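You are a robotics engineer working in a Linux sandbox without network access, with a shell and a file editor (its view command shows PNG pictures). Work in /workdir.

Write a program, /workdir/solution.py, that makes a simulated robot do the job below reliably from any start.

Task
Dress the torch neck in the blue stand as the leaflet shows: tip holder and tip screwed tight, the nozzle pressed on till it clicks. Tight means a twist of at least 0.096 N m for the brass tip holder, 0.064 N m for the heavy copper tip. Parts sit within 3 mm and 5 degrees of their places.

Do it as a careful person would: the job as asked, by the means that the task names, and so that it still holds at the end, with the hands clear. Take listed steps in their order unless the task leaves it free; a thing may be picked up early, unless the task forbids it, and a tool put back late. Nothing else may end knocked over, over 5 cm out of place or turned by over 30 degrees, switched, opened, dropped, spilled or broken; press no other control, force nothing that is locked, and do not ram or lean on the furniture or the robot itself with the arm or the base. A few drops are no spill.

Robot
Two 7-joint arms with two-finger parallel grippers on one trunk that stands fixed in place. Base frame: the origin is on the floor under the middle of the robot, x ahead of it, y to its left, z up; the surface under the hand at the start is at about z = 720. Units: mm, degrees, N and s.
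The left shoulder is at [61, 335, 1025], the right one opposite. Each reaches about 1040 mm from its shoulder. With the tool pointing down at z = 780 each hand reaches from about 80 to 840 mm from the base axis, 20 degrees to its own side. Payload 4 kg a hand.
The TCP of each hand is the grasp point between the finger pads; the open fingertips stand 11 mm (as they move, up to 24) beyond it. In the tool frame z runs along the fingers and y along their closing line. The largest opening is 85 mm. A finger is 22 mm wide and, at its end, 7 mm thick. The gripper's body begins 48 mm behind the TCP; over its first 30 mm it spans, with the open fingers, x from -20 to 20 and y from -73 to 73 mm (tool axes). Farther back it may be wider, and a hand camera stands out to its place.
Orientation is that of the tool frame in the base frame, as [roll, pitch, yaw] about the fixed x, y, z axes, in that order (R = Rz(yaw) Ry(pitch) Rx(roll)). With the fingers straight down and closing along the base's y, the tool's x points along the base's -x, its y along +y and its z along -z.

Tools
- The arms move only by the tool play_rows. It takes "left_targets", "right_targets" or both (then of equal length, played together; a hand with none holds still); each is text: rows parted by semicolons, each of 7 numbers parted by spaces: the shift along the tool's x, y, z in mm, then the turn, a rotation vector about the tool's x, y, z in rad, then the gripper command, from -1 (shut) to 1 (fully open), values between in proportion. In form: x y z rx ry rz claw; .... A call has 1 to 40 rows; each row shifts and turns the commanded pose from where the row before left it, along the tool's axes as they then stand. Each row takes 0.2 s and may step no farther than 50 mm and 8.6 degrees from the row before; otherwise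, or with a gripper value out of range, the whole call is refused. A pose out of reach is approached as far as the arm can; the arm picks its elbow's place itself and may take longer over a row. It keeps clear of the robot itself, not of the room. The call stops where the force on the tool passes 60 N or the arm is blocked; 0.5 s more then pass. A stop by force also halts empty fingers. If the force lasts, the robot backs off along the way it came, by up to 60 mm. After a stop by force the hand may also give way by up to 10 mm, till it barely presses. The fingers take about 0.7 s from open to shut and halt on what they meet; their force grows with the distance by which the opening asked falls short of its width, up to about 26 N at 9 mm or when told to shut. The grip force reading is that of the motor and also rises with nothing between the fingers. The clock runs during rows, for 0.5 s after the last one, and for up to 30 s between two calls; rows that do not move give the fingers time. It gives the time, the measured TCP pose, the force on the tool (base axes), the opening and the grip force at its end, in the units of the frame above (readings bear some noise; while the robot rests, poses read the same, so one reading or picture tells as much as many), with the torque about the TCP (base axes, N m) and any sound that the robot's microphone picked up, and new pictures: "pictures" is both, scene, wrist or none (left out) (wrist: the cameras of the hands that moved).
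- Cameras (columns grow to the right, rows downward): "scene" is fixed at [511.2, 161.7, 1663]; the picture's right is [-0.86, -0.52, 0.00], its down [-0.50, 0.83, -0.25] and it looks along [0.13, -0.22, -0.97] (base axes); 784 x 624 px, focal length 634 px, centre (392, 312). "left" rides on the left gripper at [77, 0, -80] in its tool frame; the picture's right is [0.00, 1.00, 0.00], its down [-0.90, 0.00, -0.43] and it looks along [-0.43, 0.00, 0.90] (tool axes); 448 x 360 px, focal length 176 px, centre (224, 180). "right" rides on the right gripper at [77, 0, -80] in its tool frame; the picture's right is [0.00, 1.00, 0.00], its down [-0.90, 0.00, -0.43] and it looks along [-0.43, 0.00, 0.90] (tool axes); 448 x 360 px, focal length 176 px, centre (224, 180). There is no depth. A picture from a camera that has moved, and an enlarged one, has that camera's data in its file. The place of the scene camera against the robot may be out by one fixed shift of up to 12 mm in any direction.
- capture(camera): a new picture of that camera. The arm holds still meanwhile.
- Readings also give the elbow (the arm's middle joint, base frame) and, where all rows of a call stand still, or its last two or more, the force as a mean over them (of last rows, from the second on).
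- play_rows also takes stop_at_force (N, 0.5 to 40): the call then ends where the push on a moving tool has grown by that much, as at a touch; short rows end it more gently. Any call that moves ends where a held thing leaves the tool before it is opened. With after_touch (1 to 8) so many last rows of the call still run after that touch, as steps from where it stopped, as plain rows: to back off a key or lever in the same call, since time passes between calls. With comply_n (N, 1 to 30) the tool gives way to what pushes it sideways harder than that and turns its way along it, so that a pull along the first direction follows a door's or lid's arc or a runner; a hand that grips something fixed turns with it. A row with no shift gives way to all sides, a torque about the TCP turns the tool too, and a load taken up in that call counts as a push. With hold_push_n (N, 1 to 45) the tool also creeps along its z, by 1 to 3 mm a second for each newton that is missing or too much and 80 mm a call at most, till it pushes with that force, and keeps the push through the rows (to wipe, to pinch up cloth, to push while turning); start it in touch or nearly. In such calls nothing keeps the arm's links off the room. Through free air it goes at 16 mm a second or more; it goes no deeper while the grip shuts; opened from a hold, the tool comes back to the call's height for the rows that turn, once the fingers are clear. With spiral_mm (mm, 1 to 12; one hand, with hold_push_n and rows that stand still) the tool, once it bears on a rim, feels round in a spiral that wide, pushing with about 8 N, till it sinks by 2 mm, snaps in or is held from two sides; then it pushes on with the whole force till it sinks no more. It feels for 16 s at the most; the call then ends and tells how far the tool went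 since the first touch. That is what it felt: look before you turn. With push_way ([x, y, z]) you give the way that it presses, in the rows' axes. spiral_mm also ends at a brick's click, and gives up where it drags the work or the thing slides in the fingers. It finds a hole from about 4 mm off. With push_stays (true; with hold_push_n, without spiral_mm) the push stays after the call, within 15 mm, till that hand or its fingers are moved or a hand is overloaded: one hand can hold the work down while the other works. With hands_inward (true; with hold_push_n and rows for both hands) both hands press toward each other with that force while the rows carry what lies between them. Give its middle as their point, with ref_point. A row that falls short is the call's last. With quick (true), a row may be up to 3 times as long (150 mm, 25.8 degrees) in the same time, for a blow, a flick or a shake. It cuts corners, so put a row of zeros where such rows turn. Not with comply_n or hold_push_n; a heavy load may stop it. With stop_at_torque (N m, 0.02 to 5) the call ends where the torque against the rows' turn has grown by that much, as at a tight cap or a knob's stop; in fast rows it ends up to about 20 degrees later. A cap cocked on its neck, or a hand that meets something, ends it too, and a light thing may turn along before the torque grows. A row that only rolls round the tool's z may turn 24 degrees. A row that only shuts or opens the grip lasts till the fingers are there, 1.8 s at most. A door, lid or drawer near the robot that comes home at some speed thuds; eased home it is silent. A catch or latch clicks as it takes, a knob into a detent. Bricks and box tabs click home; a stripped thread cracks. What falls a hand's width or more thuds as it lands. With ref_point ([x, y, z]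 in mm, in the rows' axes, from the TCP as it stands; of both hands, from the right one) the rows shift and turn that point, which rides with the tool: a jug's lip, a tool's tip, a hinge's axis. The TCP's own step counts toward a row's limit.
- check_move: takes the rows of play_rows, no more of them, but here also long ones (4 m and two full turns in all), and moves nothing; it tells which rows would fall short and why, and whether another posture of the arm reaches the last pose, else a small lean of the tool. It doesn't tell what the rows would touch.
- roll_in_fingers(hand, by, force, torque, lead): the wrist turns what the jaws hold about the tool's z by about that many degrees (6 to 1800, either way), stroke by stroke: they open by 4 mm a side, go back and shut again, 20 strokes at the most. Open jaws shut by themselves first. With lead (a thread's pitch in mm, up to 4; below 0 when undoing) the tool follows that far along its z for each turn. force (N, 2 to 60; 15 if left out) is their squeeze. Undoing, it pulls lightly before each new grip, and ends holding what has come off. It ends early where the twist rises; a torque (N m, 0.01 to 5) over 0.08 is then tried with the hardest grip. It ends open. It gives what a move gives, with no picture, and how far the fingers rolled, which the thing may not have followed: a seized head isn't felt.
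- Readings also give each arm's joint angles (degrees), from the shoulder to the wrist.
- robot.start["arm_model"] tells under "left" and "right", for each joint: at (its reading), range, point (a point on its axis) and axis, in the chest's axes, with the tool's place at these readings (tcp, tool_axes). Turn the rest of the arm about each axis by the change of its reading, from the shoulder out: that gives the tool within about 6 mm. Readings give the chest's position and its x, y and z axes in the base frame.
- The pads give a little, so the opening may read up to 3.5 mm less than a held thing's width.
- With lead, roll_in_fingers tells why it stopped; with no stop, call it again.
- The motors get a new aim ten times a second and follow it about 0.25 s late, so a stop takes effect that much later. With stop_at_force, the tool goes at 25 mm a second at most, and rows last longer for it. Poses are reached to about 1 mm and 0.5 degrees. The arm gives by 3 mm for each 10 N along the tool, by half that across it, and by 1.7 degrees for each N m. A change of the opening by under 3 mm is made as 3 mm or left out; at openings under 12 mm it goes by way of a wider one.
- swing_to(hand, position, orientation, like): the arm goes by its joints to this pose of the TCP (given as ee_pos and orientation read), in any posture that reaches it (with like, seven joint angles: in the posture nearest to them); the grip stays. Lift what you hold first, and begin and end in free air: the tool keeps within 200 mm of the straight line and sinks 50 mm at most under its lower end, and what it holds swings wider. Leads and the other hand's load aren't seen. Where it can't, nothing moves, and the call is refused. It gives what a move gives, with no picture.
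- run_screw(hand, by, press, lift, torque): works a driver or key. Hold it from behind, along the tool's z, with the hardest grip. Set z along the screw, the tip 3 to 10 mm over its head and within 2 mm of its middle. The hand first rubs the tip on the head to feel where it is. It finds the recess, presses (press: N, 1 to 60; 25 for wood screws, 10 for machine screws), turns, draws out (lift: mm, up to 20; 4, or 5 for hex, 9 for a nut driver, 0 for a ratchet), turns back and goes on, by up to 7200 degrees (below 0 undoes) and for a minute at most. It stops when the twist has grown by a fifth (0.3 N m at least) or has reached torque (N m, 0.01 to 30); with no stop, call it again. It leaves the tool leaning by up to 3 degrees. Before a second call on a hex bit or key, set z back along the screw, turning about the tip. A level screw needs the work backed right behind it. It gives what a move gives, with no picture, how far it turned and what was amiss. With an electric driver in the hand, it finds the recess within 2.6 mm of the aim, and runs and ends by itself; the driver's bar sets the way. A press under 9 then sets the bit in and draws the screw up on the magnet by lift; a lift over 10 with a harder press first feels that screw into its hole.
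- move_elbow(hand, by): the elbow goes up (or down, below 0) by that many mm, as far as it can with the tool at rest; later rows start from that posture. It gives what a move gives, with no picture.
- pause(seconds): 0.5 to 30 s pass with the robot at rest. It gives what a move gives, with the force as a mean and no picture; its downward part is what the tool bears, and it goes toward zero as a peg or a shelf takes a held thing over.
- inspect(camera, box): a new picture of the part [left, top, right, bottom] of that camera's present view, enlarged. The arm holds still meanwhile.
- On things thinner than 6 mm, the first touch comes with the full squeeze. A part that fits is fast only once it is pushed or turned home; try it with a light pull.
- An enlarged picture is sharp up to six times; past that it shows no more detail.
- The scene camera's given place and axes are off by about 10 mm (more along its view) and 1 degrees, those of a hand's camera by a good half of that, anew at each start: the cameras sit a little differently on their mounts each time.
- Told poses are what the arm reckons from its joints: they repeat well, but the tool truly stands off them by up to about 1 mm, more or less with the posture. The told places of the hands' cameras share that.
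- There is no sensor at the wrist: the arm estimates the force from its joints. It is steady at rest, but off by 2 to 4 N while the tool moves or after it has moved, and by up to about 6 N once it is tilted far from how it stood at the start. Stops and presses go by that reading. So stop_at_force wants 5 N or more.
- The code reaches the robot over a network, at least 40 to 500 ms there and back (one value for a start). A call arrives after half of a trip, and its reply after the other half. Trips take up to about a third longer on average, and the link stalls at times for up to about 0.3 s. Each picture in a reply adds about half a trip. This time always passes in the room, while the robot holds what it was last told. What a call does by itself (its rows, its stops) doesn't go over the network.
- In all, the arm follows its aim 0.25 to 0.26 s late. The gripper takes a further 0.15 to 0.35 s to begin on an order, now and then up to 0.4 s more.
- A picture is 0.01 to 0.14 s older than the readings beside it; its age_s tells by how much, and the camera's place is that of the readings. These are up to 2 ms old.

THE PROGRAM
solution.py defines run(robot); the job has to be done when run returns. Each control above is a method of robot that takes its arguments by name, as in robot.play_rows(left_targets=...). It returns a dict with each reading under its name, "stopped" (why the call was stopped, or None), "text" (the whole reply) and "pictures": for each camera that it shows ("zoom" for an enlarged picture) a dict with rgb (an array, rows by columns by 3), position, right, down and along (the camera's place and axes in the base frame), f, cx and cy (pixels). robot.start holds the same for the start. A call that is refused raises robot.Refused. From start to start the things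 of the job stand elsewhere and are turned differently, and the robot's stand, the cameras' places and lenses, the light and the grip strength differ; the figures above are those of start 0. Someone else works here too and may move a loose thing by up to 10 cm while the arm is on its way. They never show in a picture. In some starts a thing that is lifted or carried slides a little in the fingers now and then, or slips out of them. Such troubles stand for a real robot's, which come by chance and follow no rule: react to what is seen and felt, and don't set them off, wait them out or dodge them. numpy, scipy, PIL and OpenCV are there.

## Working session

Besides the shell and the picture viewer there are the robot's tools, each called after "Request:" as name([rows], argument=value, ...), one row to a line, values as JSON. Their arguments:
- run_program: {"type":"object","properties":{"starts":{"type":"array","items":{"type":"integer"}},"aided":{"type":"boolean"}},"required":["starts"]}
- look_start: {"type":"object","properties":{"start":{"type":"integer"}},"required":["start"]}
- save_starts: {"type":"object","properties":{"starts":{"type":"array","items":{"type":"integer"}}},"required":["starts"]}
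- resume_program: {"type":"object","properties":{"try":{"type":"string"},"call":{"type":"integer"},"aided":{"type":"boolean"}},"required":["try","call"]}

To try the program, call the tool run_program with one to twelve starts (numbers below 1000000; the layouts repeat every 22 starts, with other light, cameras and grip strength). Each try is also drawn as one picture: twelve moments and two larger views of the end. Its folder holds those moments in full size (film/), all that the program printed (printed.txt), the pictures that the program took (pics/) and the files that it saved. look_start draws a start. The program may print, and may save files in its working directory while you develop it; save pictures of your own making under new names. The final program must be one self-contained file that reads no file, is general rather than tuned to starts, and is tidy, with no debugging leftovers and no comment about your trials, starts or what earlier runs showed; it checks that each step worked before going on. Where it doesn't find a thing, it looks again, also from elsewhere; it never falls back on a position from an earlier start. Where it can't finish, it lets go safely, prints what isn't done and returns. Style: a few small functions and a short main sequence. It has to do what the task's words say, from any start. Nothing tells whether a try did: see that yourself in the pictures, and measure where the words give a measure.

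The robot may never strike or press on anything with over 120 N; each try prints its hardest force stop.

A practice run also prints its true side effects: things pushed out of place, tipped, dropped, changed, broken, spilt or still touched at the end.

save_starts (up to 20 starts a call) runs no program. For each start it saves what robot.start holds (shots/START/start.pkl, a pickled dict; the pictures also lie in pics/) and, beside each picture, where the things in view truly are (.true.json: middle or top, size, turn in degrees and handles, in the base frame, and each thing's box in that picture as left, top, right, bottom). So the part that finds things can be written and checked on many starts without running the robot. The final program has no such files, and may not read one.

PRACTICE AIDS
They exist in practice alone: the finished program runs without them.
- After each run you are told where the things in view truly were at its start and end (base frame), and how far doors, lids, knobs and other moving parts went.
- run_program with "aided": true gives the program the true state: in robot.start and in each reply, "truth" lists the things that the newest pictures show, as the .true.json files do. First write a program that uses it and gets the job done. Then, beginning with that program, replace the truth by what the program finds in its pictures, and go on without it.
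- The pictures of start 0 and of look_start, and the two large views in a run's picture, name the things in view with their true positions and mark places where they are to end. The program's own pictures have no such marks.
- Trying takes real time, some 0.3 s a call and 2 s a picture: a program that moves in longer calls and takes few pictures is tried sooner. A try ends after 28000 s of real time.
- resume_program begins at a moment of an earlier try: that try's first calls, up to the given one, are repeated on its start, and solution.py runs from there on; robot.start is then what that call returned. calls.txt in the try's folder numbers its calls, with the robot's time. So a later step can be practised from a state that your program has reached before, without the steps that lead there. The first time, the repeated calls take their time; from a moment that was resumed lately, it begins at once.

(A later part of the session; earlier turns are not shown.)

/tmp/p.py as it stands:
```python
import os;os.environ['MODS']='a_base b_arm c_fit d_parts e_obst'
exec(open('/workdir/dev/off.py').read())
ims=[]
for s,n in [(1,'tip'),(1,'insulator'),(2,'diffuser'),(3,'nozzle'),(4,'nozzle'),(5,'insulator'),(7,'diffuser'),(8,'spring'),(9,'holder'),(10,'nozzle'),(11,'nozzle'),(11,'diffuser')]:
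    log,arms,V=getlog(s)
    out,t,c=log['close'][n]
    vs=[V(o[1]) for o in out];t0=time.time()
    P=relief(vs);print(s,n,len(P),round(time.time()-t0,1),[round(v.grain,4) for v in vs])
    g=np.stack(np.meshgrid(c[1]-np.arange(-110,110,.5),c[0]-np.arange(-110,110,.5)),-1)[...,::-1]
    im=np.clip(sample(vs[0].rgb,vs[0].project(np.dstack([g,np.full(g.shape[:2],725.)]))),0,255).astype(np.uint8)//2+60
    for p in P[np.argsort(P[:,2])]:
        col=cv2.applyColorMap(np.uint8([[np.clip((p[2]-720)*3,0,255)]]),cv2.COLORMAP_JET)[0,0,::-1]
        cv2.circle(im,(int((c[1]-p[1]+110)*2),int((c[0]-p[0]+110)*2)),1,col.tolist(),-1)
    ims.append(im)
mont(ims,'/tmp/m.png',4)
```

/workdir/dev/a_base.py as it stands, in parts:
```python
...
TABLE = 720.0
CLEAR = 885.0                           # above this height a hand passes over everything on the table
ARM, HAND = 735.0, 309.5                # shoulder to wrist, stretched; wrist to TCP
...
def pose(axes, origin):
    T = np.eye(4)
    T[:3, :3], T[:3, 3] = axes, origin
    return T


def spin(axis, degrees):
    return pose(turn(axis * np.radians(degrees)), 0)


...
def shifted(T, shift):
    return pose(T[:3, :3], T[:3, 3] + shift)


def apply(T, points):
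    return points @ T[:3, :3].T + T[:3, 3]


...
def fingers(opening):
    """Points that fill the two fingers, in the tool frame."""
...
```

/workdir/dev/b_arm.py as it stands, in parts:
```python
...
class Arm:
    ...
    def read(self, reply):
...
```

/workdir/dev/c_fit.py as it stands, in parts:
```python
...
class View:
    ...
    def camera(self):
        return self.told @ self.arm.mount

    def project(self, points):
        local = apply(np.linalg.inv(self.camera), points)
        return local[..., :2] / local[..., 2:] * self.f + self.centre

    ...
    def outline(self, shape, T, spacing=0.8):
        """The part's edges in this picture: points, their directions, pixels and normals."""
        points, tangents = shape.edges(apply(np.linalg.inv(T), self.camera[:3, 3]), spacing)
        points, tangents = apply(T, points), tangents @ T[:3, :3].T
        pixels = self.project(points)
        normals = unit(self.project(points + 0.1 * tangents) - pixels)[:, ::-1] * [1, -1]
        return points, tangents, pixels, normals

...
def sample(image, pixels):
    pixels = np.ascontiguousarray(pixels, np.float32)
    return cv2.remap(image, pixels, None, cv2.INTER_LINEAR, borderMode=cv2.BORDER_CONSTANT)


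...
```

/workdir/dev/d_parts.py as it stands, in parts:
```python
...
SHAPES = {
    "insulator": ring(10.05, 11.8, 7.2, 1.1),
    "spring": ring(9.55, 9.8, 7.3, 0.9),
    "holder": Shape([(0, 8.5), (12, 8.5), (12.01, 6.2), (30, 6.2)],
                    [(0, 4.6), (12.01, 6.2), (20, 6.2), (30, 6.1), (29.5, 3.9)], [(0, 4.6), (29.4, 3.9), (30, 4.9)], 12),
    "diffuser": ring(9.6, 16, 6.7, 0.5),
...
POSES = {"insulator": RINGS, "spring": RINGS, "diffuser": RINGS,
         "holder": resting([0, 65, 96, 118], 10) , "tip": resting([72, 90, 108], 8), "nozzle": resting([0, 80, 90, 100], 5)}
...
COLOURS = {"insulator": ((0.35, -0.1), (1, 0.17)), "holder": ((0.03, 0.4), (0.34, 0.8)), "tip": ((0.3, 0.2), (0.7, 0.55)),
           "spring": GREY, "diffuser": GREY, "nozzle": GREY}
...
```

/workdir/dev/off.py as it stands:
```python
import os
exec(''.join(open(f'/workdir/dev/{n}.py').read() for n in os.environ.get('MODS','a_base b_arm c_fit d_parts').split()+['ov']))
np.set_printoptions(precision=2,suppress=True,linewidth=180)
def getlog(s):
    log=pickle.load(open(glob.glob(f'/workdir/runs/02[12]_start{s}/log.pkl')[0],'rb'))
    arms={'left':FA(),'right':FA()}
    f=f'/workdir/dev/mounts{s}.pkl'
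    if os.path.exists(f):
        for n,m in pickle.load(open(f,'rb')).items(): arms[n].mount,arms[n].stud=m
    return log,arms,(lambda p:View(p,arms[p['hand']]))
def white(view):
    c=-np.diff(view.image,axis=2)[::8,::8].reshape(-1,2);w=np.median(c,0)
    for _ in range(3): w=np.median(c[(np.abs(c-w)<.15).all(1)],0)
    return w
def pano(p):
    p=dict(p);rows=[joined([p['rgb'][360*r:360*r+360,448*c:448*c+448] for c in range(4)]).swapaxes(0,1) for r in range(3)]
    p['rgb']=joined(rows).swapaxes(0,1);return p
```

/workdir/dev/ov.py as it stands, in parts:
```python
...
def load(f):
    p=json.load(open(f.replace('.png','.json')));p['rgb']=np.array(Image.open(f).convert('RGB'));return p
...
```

View /tmp/m.png

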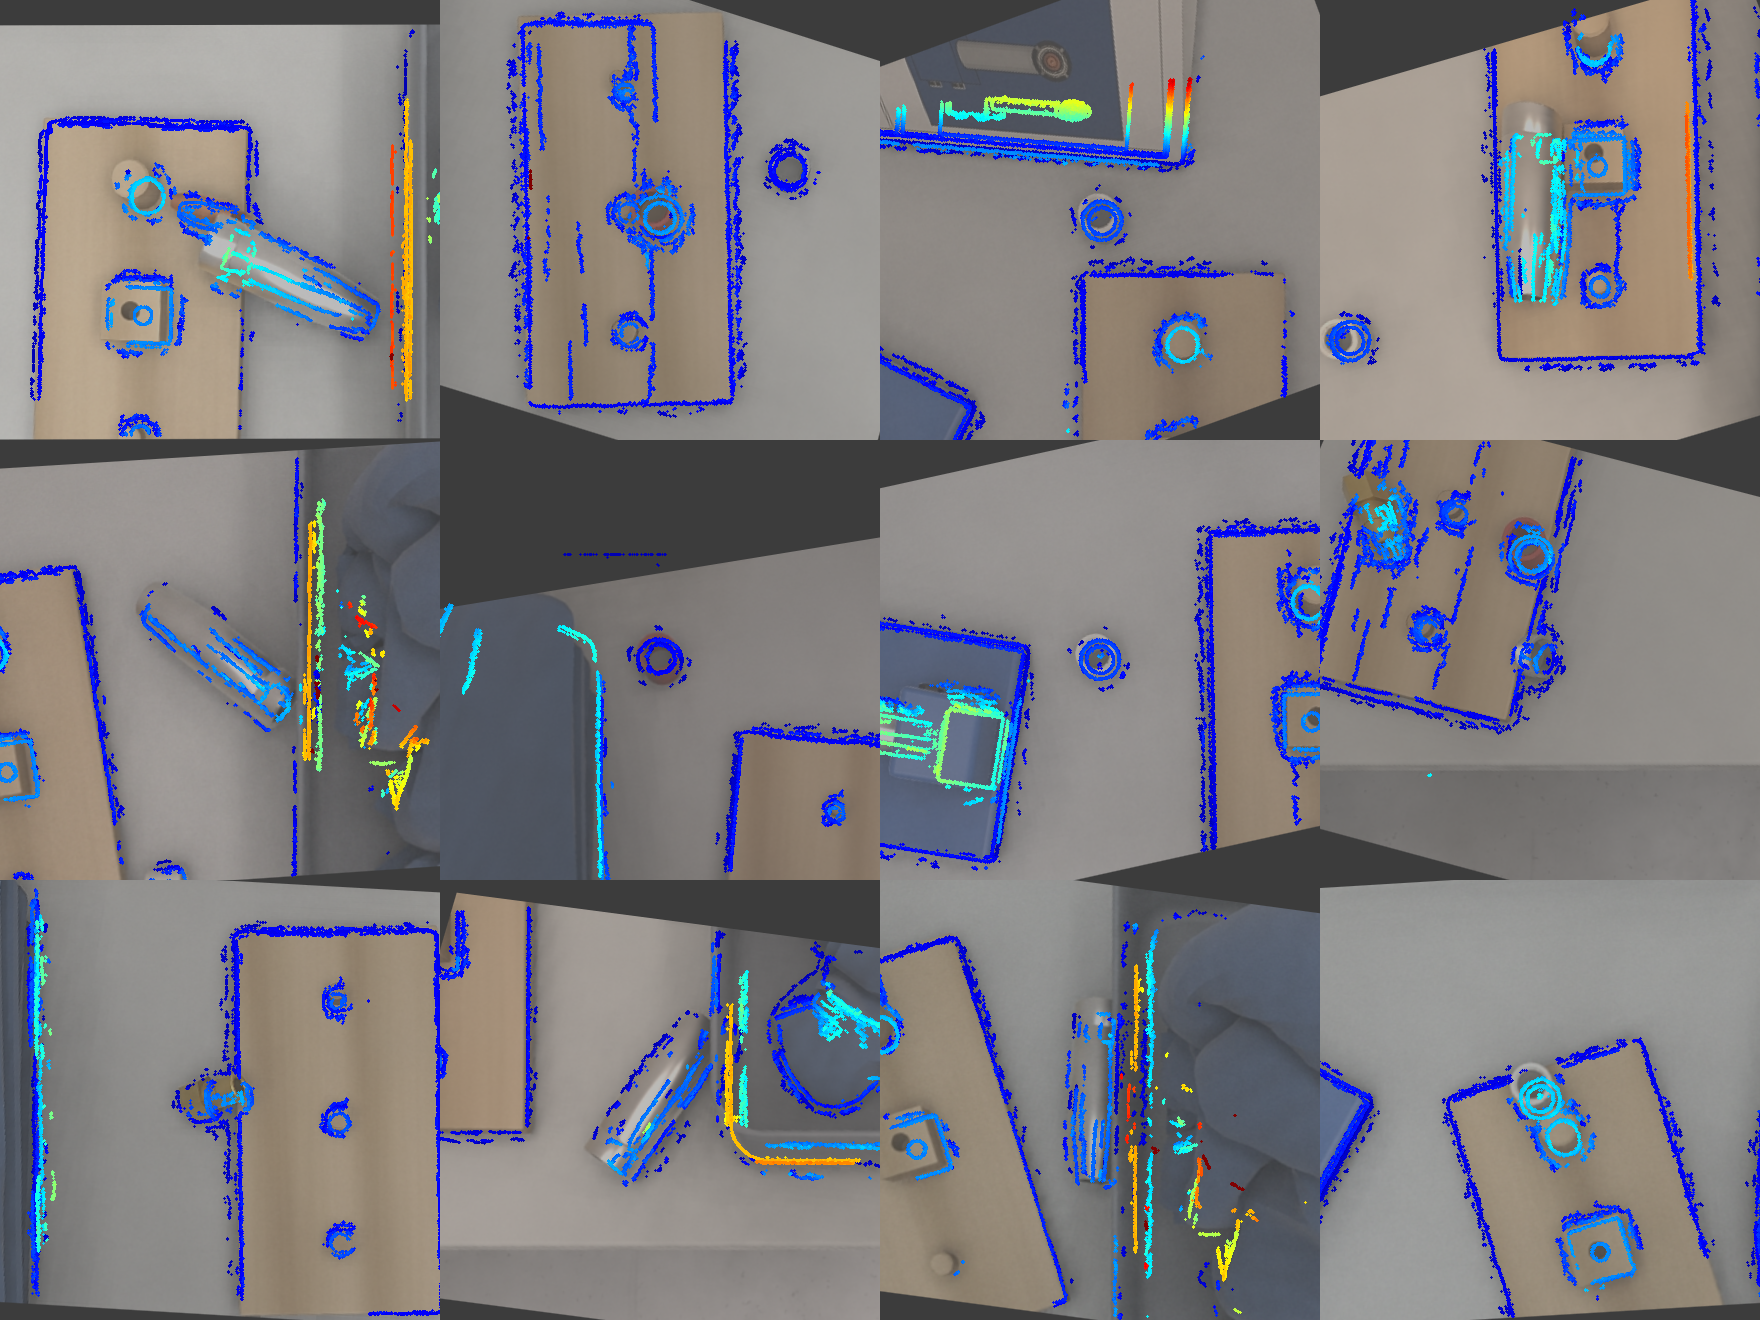

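```bash
cd /workdir; cat > dev/e_obst.py <<'E'


def edge_points(view, others):
    """The points in space at which this view's edges also show in the other views."""
    size = np.linalg.norm(np.dstack(view.slopes), axis=2)
    crest = (size > 0.85 * cv2.dilate(size, np.ones((3, 3)))) & (size > 0.2 * cv2.dilate(size, np.ones((21, 21))))
    pixels, eye = np.argwhere(crest & (size > 2.2 * view.grain))[:20000, ::-1], view.camera[:3, 3]
    heights, rays = np.arange(TABLE - 3, 870, 1.5), view.rays(pixels)[:, None]
    points = eye + rays * ((heights - eye[2]) / rays[..., 2])[..., None]
    own = np.dstack([sample(s, pixels[:, None]) for s in view.slopes])
    likeness = []
    for other in others:
        seen = np.dstack([sample(s, other.project(points)) for s in other.slopes])
        likeness.append(np.maximum(2 * (own * seen).sum(2) / (own ** 2 + seen ** 2).sum(2), 0))
    score = np.average(np.sort(likeness, axis=0), axis=0, weights=[1, 2, 2]) - 0.001 * (heights - TABLE)
    return points[np.arange(len(points)), score.argmax(1)][score.max(1) > 0.75]


def relief(views):
    """Points on the edges of all that stands on the table in these views."""
    points = np.vstack([edge_points(view, [other for other in views if other is not view]) for view in views])
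    squeezed = points * [1, 1, 0.6]
    return points[(cKDTree(squeezed).query_ball_point(squeezed, 2.5, return_length=True) >= 14) & (points[:, 2] > TABLE + 4)]
E
python3 /tmp/p.py
```

```text
1 tip 20153 2.4 [0.0129, 0.0141, 0.0125, 0.0121]
1 insulator 23583 2.1 [0.0093, 0.009, 0.0081, 0.0085]
2 diffuser 17954 2.2 [0.0104, 0.011, 0.0112, 0.0108]
3 nozzle 18623 2.2 [0.0087, 0.0085, 0.0085, 0.009]
4 nozzle 19770 2.3 [0.0171, 0.0178, 0.0183, 0.0178]
5 insulator 10557 1.9 [0.0103, 0.0112, 0.0105, 0.0096]
7 diffuser 20576 1.9 [0.0093, 0.0095, 0.0095, 0.0094]
8 spring 17566 1.8 [0.0079, 0.0093, 0.0081, 0.0076]
9 holder 16382 1.5 [0.0113, 0.0116, 0.0105, 0.0105]
10 nozzle 22395 2.5 [0.0115, 0.0139, 0.0121, 0.0114]
11 nozzle 19752 2.3 [0.0184, 0.019, 0.0202, 0.0202]
11 diffuser 19671 2.4 [0.0109, 0.012, 0.0113, 0.011]
```

View /tmp/m.png

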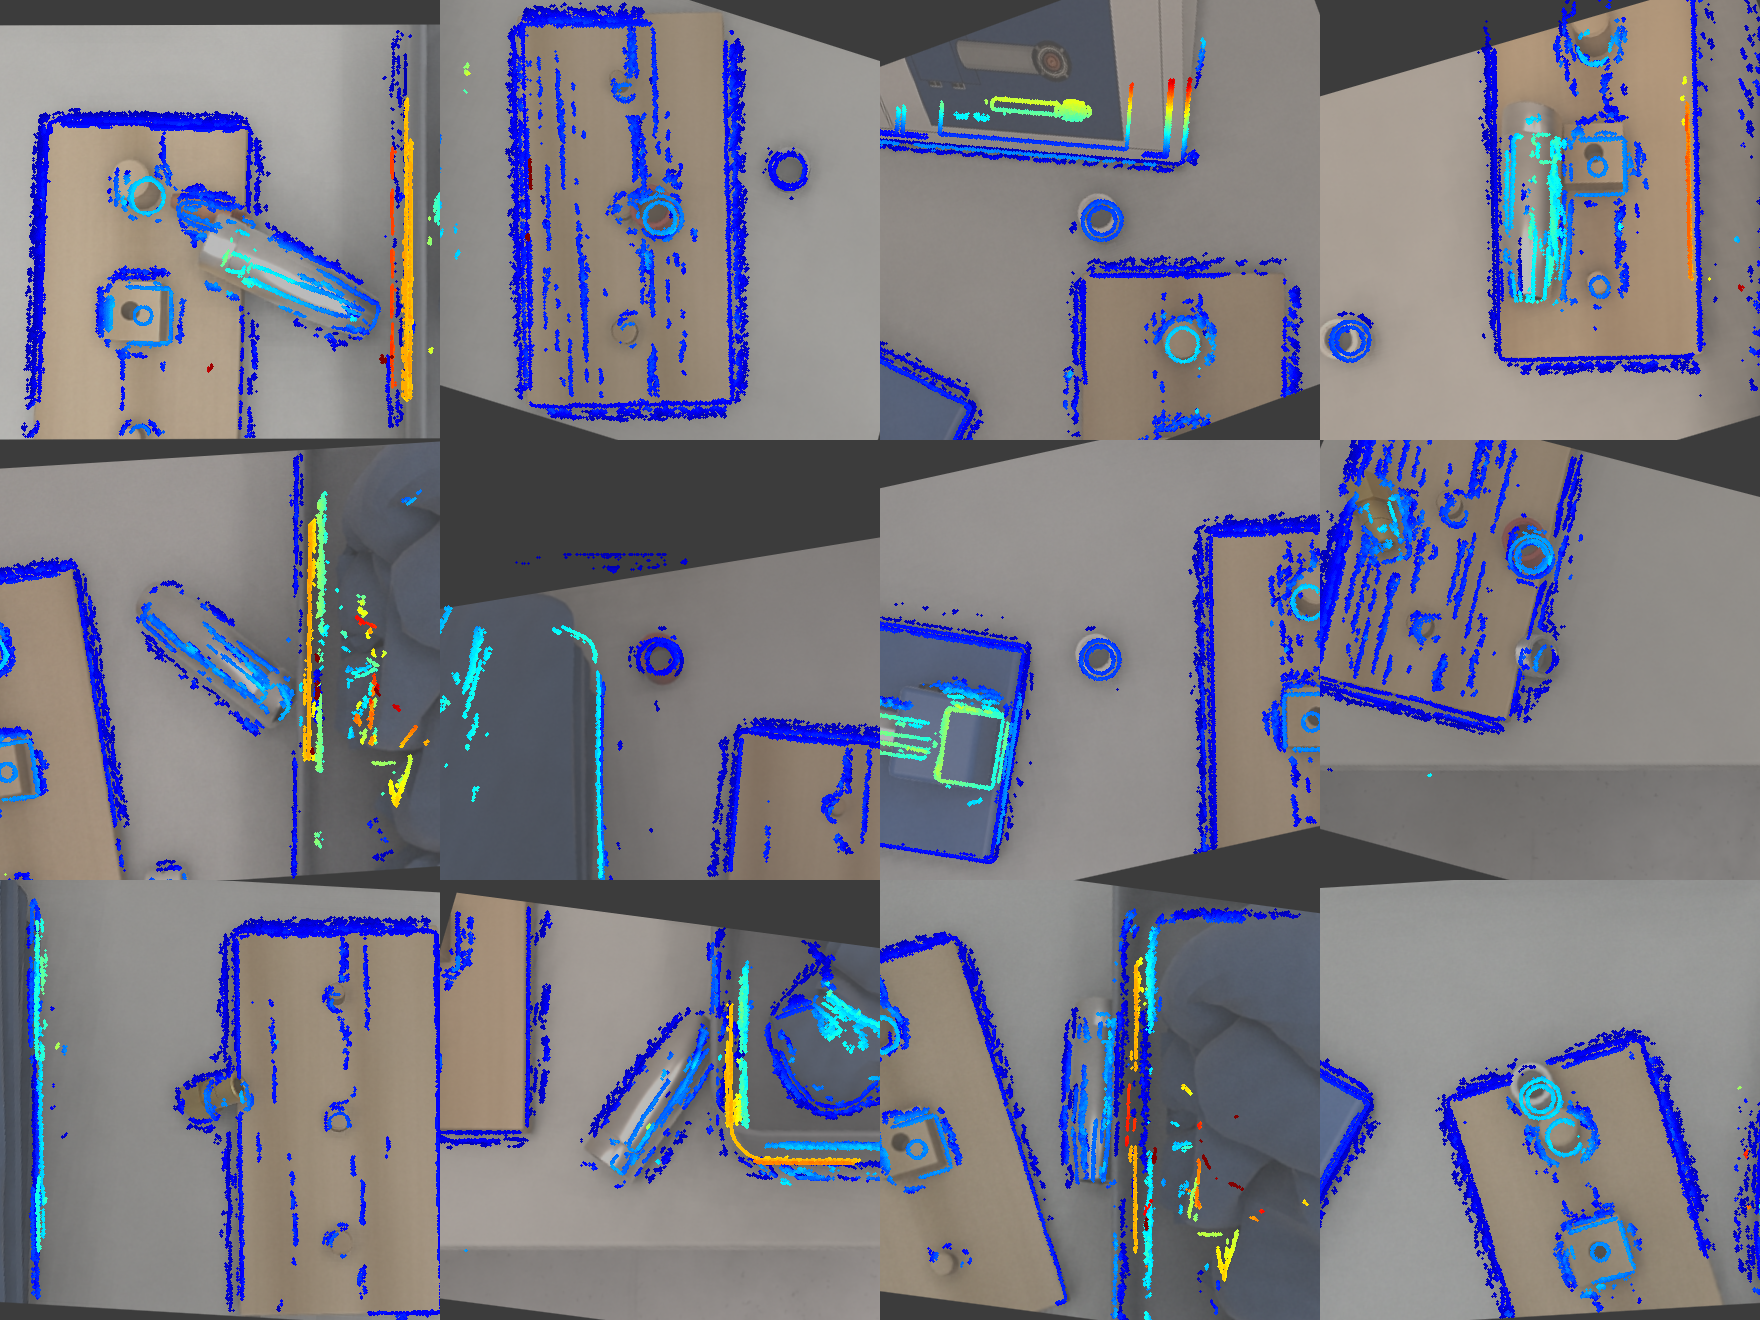

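```bash
cd /workdir; python3 - <<'E'
s=open('dev/e_obst.py').read()
a=s.index("    size =");b=s.index("    heights,")
s=s[:a]+'''    slopes = np.dstack(view.slopes)
    size, fine = (slopes ** 2).sum(2), (slopes * (slopes - cv2.GaussianBlur(slopes, (0, 0), 2.5))).sum(2)
    pixels, eye = np.argwhere((fine > 0.42 * size) & (fine > 3 * view.grain ** 2))[:20000, ::-1], view.camera[:3, 3]
'''+s[b:]
s=s.replace(">= 14",">= 10")
open('dev/e_obst.py','w').write(s)
E
python3 /tmp/p.py
```

```text
Still running in the background as job /tmp/bash_jobs.1000/cb0c9bdea9db (pid 3419).
```

View /tmp/m.png

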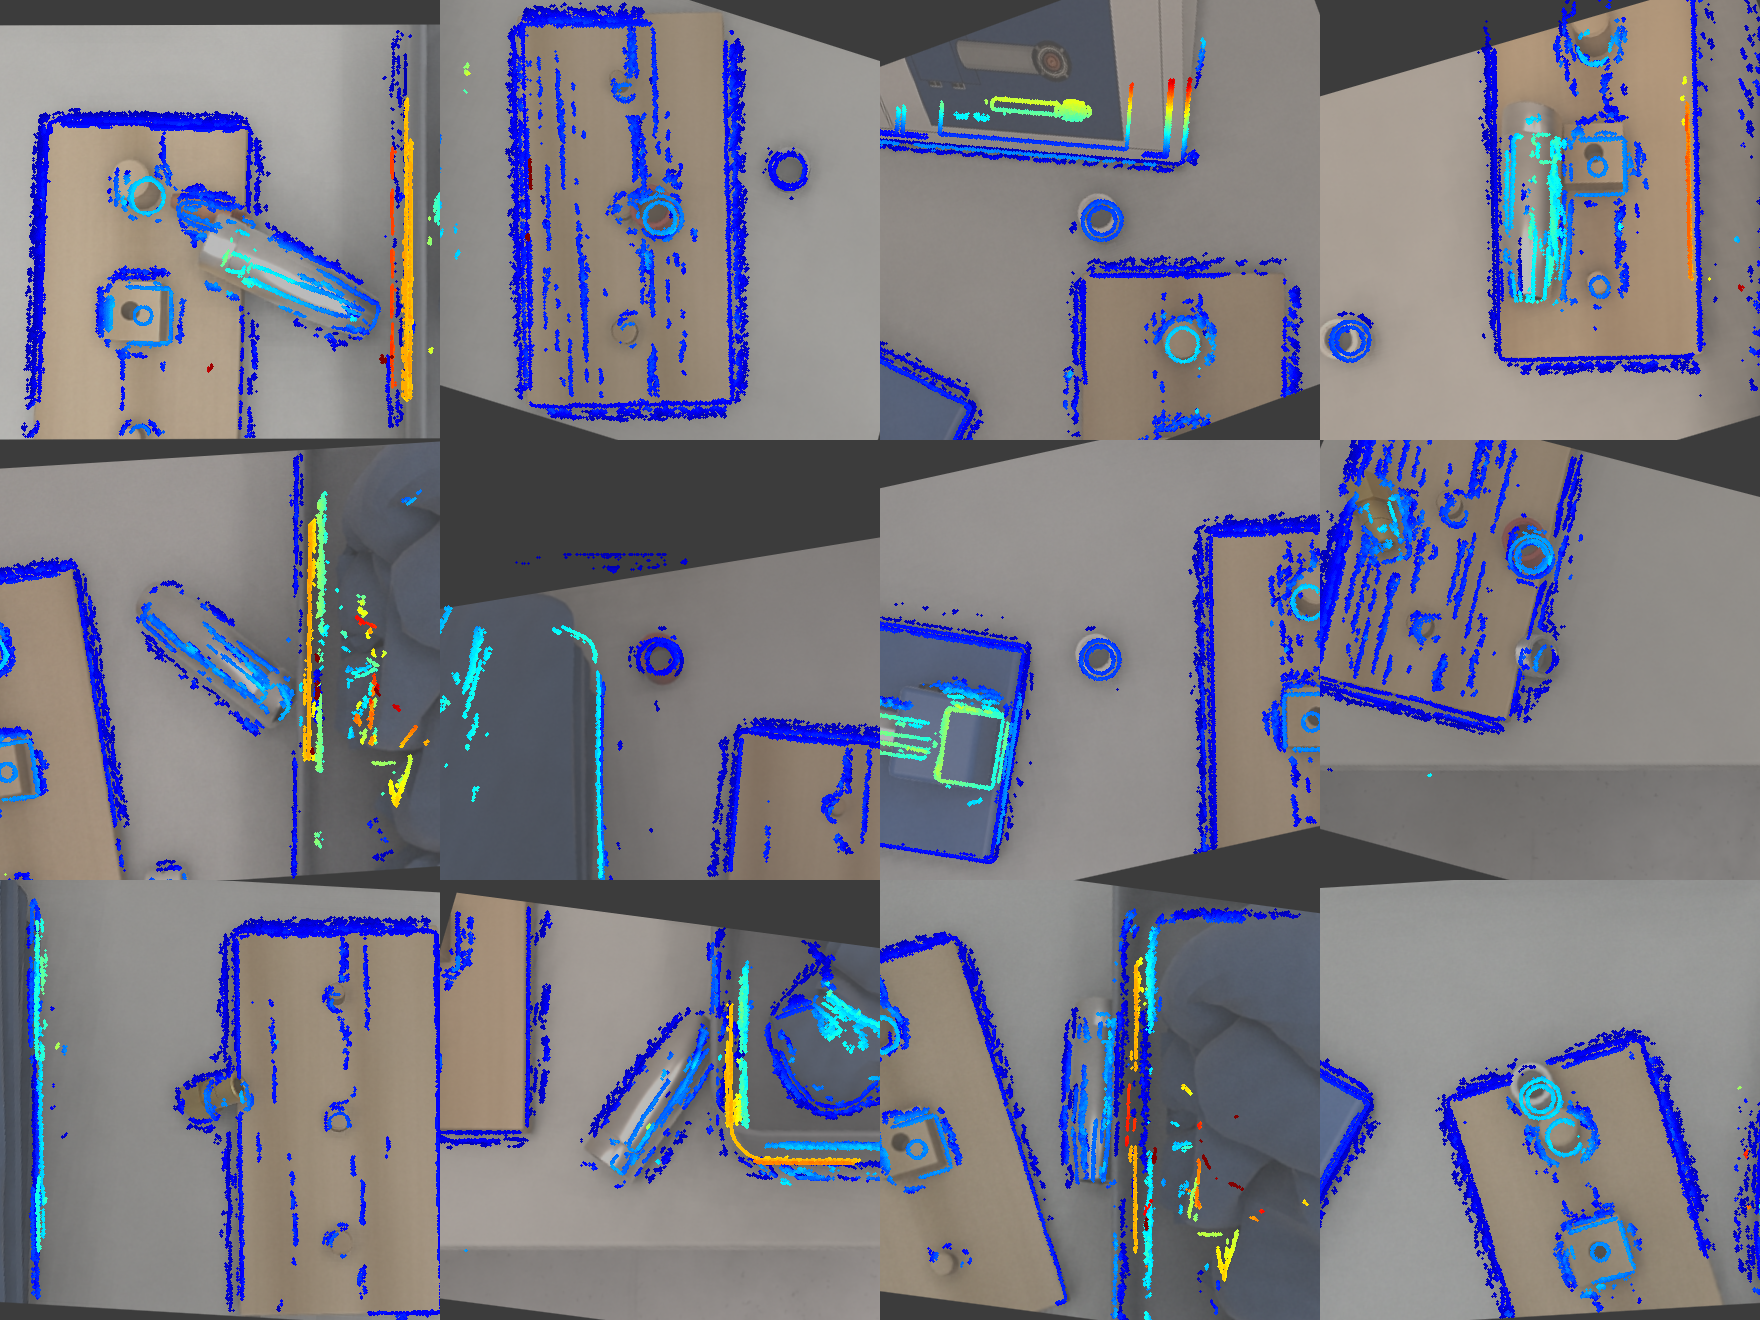

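```bash
cat /tmp/bash_jobs.1000/cb0c9bdea9db/stdout /tmp/bash_jobs.1000/cb0c9bdea9db/stderr; ps aux --sort=-%cpu | head -5 | cut -c1-200; free -m; cat /workdir/dev/e_obst.py
```

```text
USER       PID %CPU %MEM    VSZ   RSS TTY      STAT START   TIME COMMAND
root      2475  0.3  0.0      0     0 ?        I    08:15   0:14 [kdamond.0]
root         1  0.3  0.3  65428 13380 ?        S<Ll 06:42   0:33 /process_api --firecracker-init --addr 0.0.0.0:2024 --max-ws-buffer-size 32768 --block-local-connections --log-vsock-port 5002 --contro
               total        used        free      shared  buff/cache   available
Mem:            3984         555        3125          13         527        3428
Swap:              0           0           0


def edge_points(view, others):
    """The points in space at which this view's edges also show in the other views."""
    slopes = np.dstack(view.slopes)
    size, fine = (slopes ** 2).sum(2), (slopes * (slopes - cv2.GaussianBlur(slopes, (0, 0), 2.5))).sum(2)
    pixels, eye = np.argwhere((fine > 0.42 * size) & (fine > 3 * view.grain ** 2))[:20000, ::-1], view.camera[:3, 3]
    heights, rays = np.arange(TABLE - 3, 870, 1.5), view.rays(pixels)[:, None]
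    points = eye + rays * ((heights - eye[2]) / rays[..., 2])[..., None]
    own = np.dstack([sample(s, pixels[:, None]) for s in view.slopes])
    likeness = []
    for other in others:
        seen = np.dstack([sample(s, other.project(points)) for s in other.slopes])
        likeness.append(np.maximum(2 * (own * seen).sum(2) / (own ** 2 + seen ** 2).sum(2), 0))
    score = np.average(np.sort(likeness, axis=0), axis=0, weights=[1, 2, 2]) - 0.001 * (heights - TABLE)
    return points[np.arange(len(points)), score.argmax(1)][score.max(1) > 0.75]


def relief(views):
    """Points on the edges of all that stands on the table in these views."""
    points = np.vstack([edge_points(view, [other for other in views if other is not view]) for view in views])
    squeezed = points * [1, 1, 0.6]
    return points[(cKDTree(squeezed).query_ball_point(squeezed, 2.5, return_length=True) >= 10) & (points[:, 2] > TABLE + 4)]
```

```bash
kill -- -$(cat /tmp/bash_jobs.1000/cb0c9bdea9db/pid); cd /workdir; (echo "import faulthandler;faulthandler.dump_traceback_later(45,exit=True)"; cat /tmp/p.py) > /tmp/p2.py; timeout 100 python3 -u /tmp/p2.py
```

```text
1 tip 28267 4.0 [0.0129, 0.0141, 0.0125, 0.0121]Timeout (0:00:45)!
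Thread 0x00007ff2eaf57780 (most recent call first):
  File "/tmp/p2.py", line 13 in <module>
```

```bash
cd /workdir; python3 - <<'E'
s=open('/tmp/p.py').read()
a=s.index("    for p in P[");b=s.index("    ims.append")
s=s[:a]+'''    P=P[np.argsort(P[:,2])];P=P[(np.abs(P[:,:2]-c[:2])<109).all(1)]
    im[((c[0]-P[:,0]+110)*2).astype(int),((c[1]-P[:,1]+110)*2).astype(int)]=cv2.applyColorMap(np.uint8(np.clip((P[:,2:]-720)*3,0,255)),cv2.COLORMAP_JET)[:,0,::-1]
'''+s[b:]
open('/tmp/p.py','w').write(s)
E
timeout 200 python3 /tmp/p.py
```

```text
1 tip 28267 4.2 [0.0129, 0.0141, 0.0125, 0.0121]
1 insulator 22562 2.1 [0.0093, 0.009, 0.0081, 0.0085]
2 diffuser 33144 3.8 [0.0104, 0.011, 0.0112, 0.0108]
3 nozzle 26472 3.3 [0.0087, 0.0085, 0.0085, 0.009]
4 nozzle 21459 4.3 [0.0171, 0.0178, 0.0183, 0.0178]
5 insulator 11047 1.9 [0.0103, 0.0112, 0.0105, 0.0096]
7 diffuser 30343 2.9 [0.0093, 0.0095, 0.0095, 0.0094]
8 spring 14260 2.8 [0.0079, 0.0093, 0.0081, 0.0076]
9 holder 23644 2.6 [0.0113, 0.0116, 0.0105, 0.0105]
10 nozzle 18997 2.8 [0.0115, 0.0139, 0.0121, 0.0114]
11 nozzle 22548 3.6 [0.0184, 0.019, 0.0202, 0.0202]
11 diffuser 24912 2.8 [0.0109, 0.012, 0.0113, 0.011]
```

View /tmp/m.png

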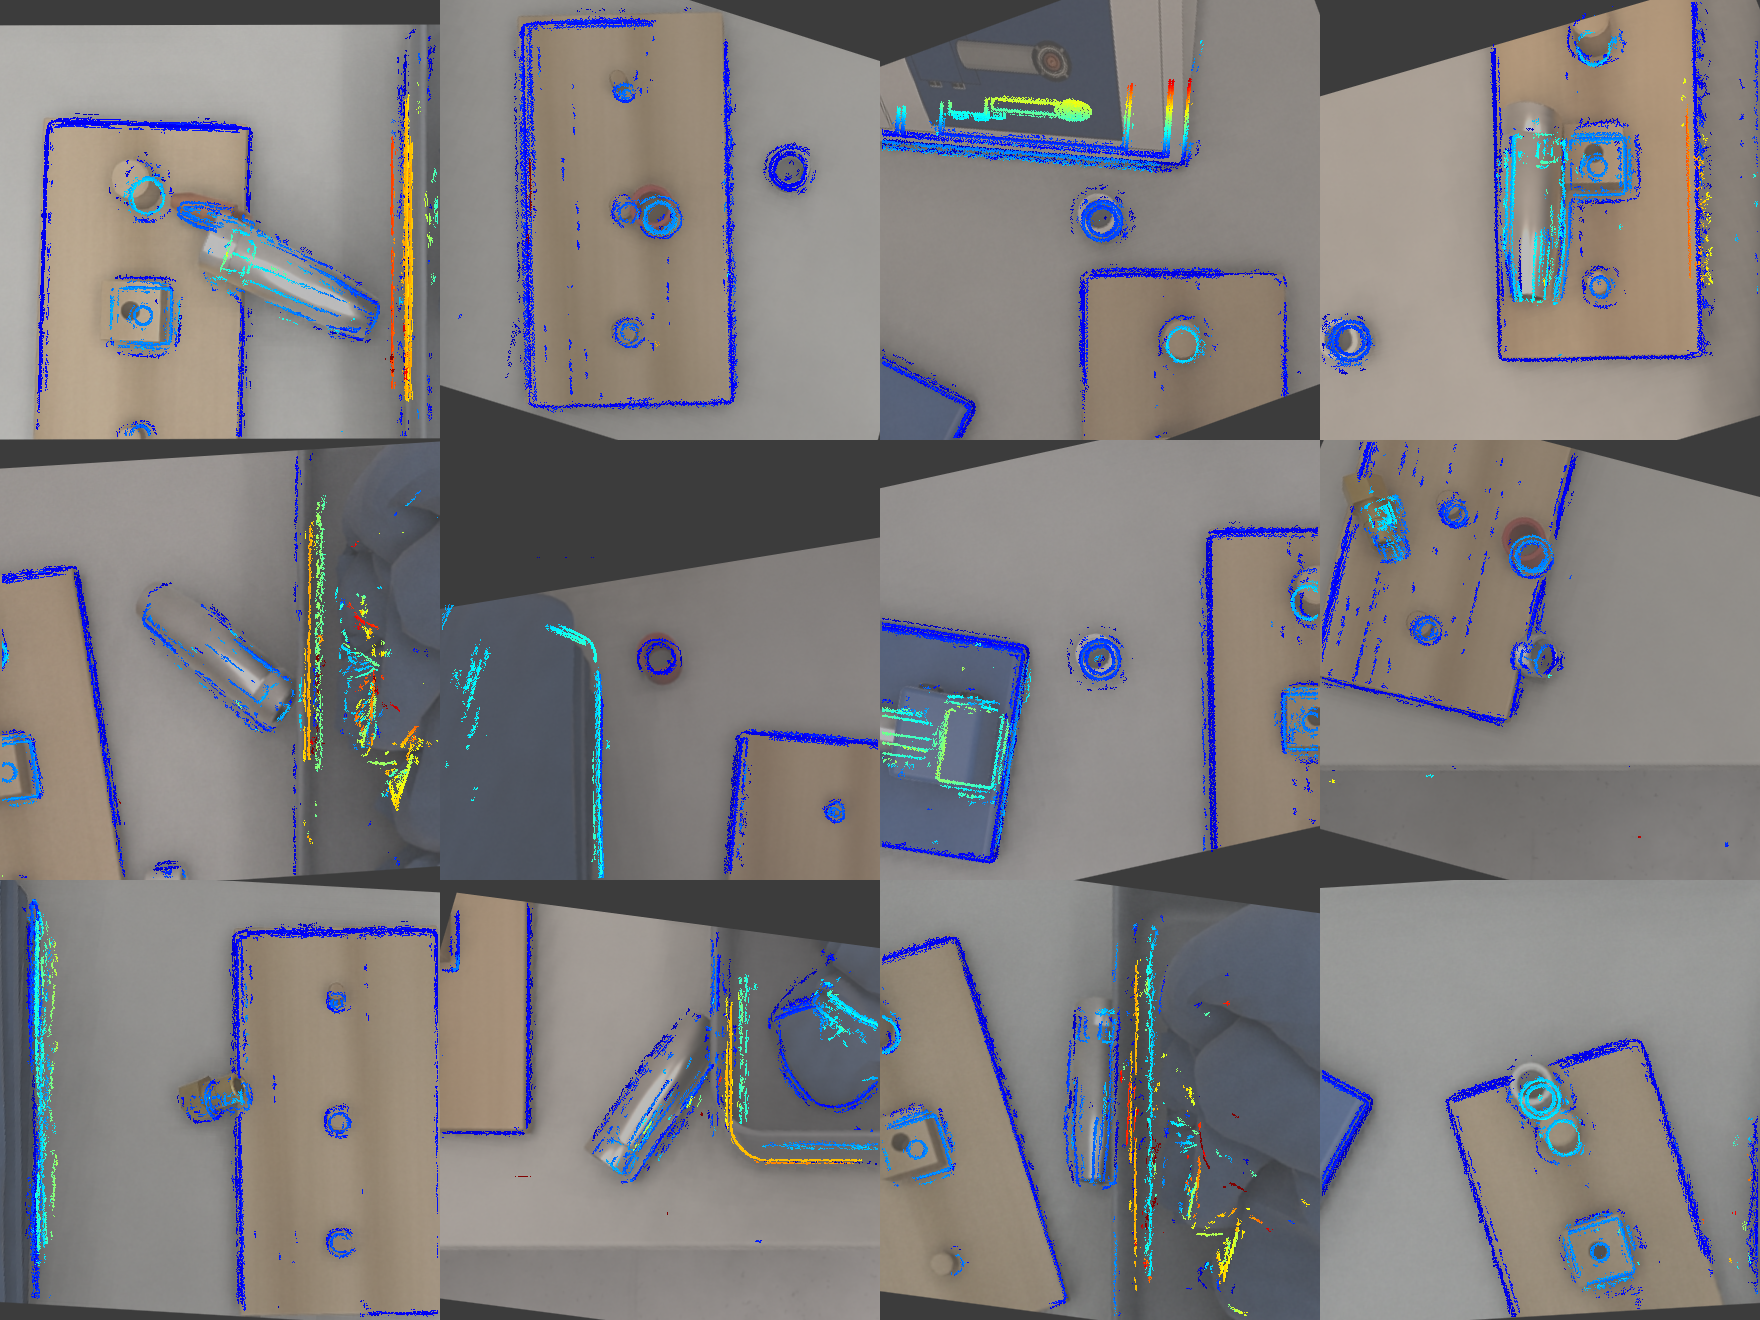

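```bash
cd /workdir; python3 - <<'E'
s=open('dev/e_obst.py').read()
s=s.replace(">= 10)",">= 18)")
s+='''

def obstacles(points, shape, T):
    """The space under these points, less the part itself, as a tree to measure distances in."""
    local = apply(np.linalg.inv(T), points)
    beside = np.hypot(local[:, 0], local[:, 1]) > np.interp(local[:, 2], *shape.outline.T) + 3.5
    points = points[beside | (local[:, 2] < shape.low - 3) | (local[:, 2] > shape.high + 3)]
    cells = np.unique(np.round(points / 2) * 2, axis=0)
    filled = np.vstack([cells[cells[:, 2] - depth >= TABLE] - depth * Z for depth in range(0, 200, 2)] + [0 * Z])
    return cKDTree(np.unique(filled, axis=0))
'''
open('dev/e_obst.py','w').write(s)
s=open('dev/a_base.py').read()
s=s.replace("CLEAR = 885.0 ","CLEAR = 895.0 ")
open('dev/a_base.py','w').write(s)
E
cat > dev/f_plan.py <<'E'


# ---------------------------------------------------------------- choosing a grasp

Part = namedtuple("Part", "name shape colour poses zone seat perch")
PARTS = [Part(name, SHAPES[name], COLOURS[name], POSES[name], zone, seat, perch) for name, zone, seat, perch in (
    ("insulator", (0, 11.8), 0, 0), ("spring", (0, 9.8), 12, 12), ("holder", (13, 30), 23, 29), ("diffuser", (0, 16), 35, 35),
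    ("tip", (8.5, 30), 45, 50), ("nozzle", (0, 55), 0, 0))]


def diameter(part):
    return 2 * np.interp(np.mean(part.zone), *part.shape.outline.T)


def holds(part):
    """Ways to hold the part between the pads: a cost, its pose in the tool frame, and whether it can be set on so."""
    low, high = part.zone
    heights = np.arange(low + 0.25, high, 0.5)[:, None] * Z
    hand, surface = fingers(diameter(part)), part.shape.surface()
    for slant in range(-165, 181, 15):
        for x, z in np.ndindex(25, 20):
            held = spin(Y, 180 - slant) @ pose(np.eye(3), -Z * (low + high) / 2)
            held = shifted(held, np.array([x - 12, 0, z / 2]) * max(1.5, (high - low) / 18) + Z * 10 * 0)
            yield held
E
python3 - <<'E'
import pickle,numpy as np
p=pickle.load(open('/workdir/dev/poses.pkl','rb'));print(type(p),list(p)[:3]);k=list(p)[0];print(p[k] if not isinstance(p[k],dict) else {a:b for a,b in list(p[k].items())[:1]})
E
```

```text
<class 'list'> [{'insulator': array([[ 9.99995942e-01,  2.18156713e-03, -1.83220608e-03,
         5.72323936e+02],
       [-2.17759856e-03,  9.99995285e-01,  2.16521315e-03,
         6.76777223e+01],
       [ 1.83692100e-03, -2.16121456e-03,  9.99995977e-01,
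         7.19898025e+02],
       [ 0.00000000e+00,  0.00000000e+00,  0.00000000e+00,
         1.00000000e+00]]), 'spring': array([[ 9.99494867e-01,  6.97907458e-04, -3.17730142e-02,
         6.59577226e+02],
       [-2.45950446e-04,  9.99898772e-01,  1.42262424e-02,
         4.89003671e+01],
       [ 3.17797265e-02, -1.42112417e-02,  9.99393861e-01,
         7.19166392e+02],
       [ 0.00000000e+00,  0.00000000e+00,  0.00000000e+00,
         1.00000000e+00]]), 'holder': array([[ 2.44291543e-02,  1.38468320e-01,  9.90065523e-01,
         6.34636482e+02],
       [ 8.64754704e-01,  4.93986454e-01, -9.04250258e-02,
         1.36271585e+02],
       [-5.01599959e-01,  8.58372826e-01, -1.07673460e-01,
         7.41439089e+02],
       [ 0.00000000e+00,  0.00000000e+00,  0.00000000e+00,
         1.00000000e+00]]), 'diffuser': array([[ 9.39634712e-01, -3.42135265e-01, -5.48349533e-03,
         5.90413497e+02],
       [ 3.42179193e-01,  9.39518221e-01,  1.47956582e-02,
        -3.88167708e+02],
       [ 8.97273336e-05, -1.57788521e-02,  9.99875502e-01,
         7.19442213e+02],
       [ 0.00000000e+00,  0.00000000e+00,  0.00000000e+00,
         1.00000000e+00]]), 'tip': array([[ 4.14038401e-01,  7.50920793e-04,  9.10259105e-01,
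         5.02053155e+02],
       [ 9.09985430e-01,  2.41922470e-02, -4.13933875e-01,
        -3.36918300e+02],
       [-2.23320447e-02,  9.99707043e-01,  9.33319229e-03,
         7.24859143e+02],
       [ 0.00000000e+00,  0.00000000e+00,  0.00000000e+00,
         1.00000000e+00]]), 'nozzle': array([[ 6.16405579e-01,  4.73633060e-03,  7.87414585e-01,
         6.35029946e+02],
       [ 7.87428752e-01, -3.26361299e-03, -6.16397039e-01,
        -2.11939292e+02],
       [-3.49643687e-04,  9.99983458e-01, -5.74123215e-03,
         7.44237736e+02],
       [ 0.00000000e+00,  0.00000000e+00,  0.00000000e+00,
         1.00000000e+00]])}, {'insulator': array([[ 9.99998571e-01,  1.57789570e-03, -6.06623950e-04,
         6.84870942e+02],
       [-1.58536001e-03,  9.99920519e-01, -1.25076842e-02,
         1.52187317e+02],
       [ 5.86839914e-04,  1.25086280e-02,  9.99921592e-01,
         7.32945948e+02],
       [ 0.00000000e+00,  0.00000000e+00,  0.00000000e+00,
         1.00000000e+00]]), 'spring': array([[ 9.39284681e-01, -3.42971063e-01, -1.07302775e-02,
         7.09184266e+02],
       [ 3.43019725e-01,  9.39323332e-01,  3.02435095e-03,
         8.69096284e+01],
       [ 9.04193518e-03, -6.52142337e-03,  9.99937855e-01,
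         7.20360988e+02],
       [ 0.00000000e+00,  0.00000000e+00,  0.00000000e+00,
         1.00000000e+00]]), 'holder': array([[-8.64970685e-01, -4.97409597e-01,  6.64033589e-02,
         8.23209399e+02],
       [ 3.29932407e-04,  1.31760705e-01,  9.91281498e-01,
         1.52731913e+02],
       [-5.01822284e-01,  8.57451345e-01, -1.13805036e-01,
         7.30666008e+02],
       [ 0.00000000e+00,  0.00000000e+00,  0.00000000e+00,
         1.00000000e+00]]), 'diffuser': array([[ 9.99996736e-01, -1.69291527e-03,  1.91359642e-03,
         5.83000821e+02],
       [ 1.68802178e-03,  9.99995309e-01,  2.55594675e-03,
        -2.46703346e+02],
       [-1.91791444e-03, -2.55270822e-03,  9.99994903e-01,
         7.19933606e+02],
       [ 0.00000000e+00,  0.00000000e+00,  0.00000000e+00,
         1.00000000e+00]]), 'tip': array([[-9.65283865e-01, -3.46506961e-03,  2.61180117e-01,
         7.55320853e+02],
       [ 2.61202007e-01, -9.91025249e-03,  9.65233287e-01,
        -3.54272929e+02],
       [-7.56239617e-04,  9.99944889e-01,  1.04712900e-02,
         7.37347454e+02],
       [ 0.00000000e+00,  0.00000000e+00,  0.00000000e+00,
         1.00000000e+00]]), 'nozzle': array([[ 9.13925838e-01, -8.33741753e-02, -3.97225766e-01,
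         7.43256862e+02],
       [-4.05667368e-01, -2.19400464e-01, -8.87297821e-01,
        -3.37864439e+02],
       [-1.31737932e-02,  9.72065936e-01, -2.34337935e-01,
         7.47782485e+02],
       [ 0.00000000e+00,  0.00000000e+00,  0.00000000e+00,
         1.00000000e+00]])}, {'insulator': array([[ 9.99984850e-01, -4.15710993e-03, -3.60802752e-03,
         7.24660414e+02],
       [ 4.15048016e-03,  9.99989688e-01, -1.84305184e-03,
         2.85622780e+02],
       [ 3.61565208e-03,  1.82804887e-03,  9.99991793e-01,
         7.33067047e+02],
       [ 0.00000000e+00,  0.00000000e+00,  0.00000000e+00,
         1.00000000e+00]]), 'spring': array([[ 9.99991483e-01, -3.92031113e-03, -1.29036845e-03,
         5.99123303e+02],
       [ 3.93024976e-03,  9.99961919e-01,  7.79191818e-03,
         3.14570643e+02],
       [ 1.25977256e-03, -7.79692329e-03,  9.99968810e-01,
         7.31930907e+02],
       [ 0.00000000e+00,  0.00000000e+00,  0.00000000e+00,
         1.00000000e+00]]), 'holder': array([[ 4.26868623e-01,  1.32261099e-01, -8.94589392e-01,
         5.93498909e+02],
       [-7.58745754e-01, -4.85853110e-01, -4.33879750e-01,
         2.66246184e+02],
       [-4.92024451e-01,  8.63975554e-01, -1.07042901e-01,
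         7.42024502e+02],
       [ 0.00000000e+00,  0.00000000e+00,  0.00000000e+00,
         1.00000000e+00]]), 'diffuser': array([[ 7.66377539e-01,  6.42379296e-01,  3.78270899e-03,
         8.26433199e+02],
       [-6.42368786e-01,  7.66386768e-01, -3.69654390e-03,
        -7.49876621e+01],
       [-5.27360138e-03,  4.03054030e-04,  9.99986013e-01,
         7.20420845e+02],
       [ 0.00000000e+00,  0.00000000e+00,  0.00000000e+00,
         1.00000000e+00]]), 'tip': array([[-4.08992495e-01,  3.45096468e-01,  8.44768351e-01,
         5.64250739e+02],
       [ 6.32866177e-01, -5.59664355e-01,  5.35029169e-01,
        -1.20984940e+02],
       [ 6.57423411e-01,  7.53448231e-01,  1.04986391e-02,
         7.25310021e+02],
       [ 0.00000000e+00,  0.00000000e+00,  0.00000000e+00,
         1.00000000e+00]]), 'nozzle': array([[ 2.97009912e-01,  1.14844461e-01,  9.47942963e-01,
         5.71062872e+02],
       [ 8.91447478e-01,  3.22429818e-01, -3.18371492e-01,
        -2.43650395e+01],
       [-3.42208279e-01,  9.39600853e-01, -6.61295288e-03,
         7.31955905e+02],
       [ 0.00000000e+00,  0.00000000e+00,  0.00000000e+00,
         1.00000000e+00]])}]Traceback (most recent call last):
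  File "<stdin>", line 2, in <module>
TypeError: list indices must be integers or slices, not dict
```

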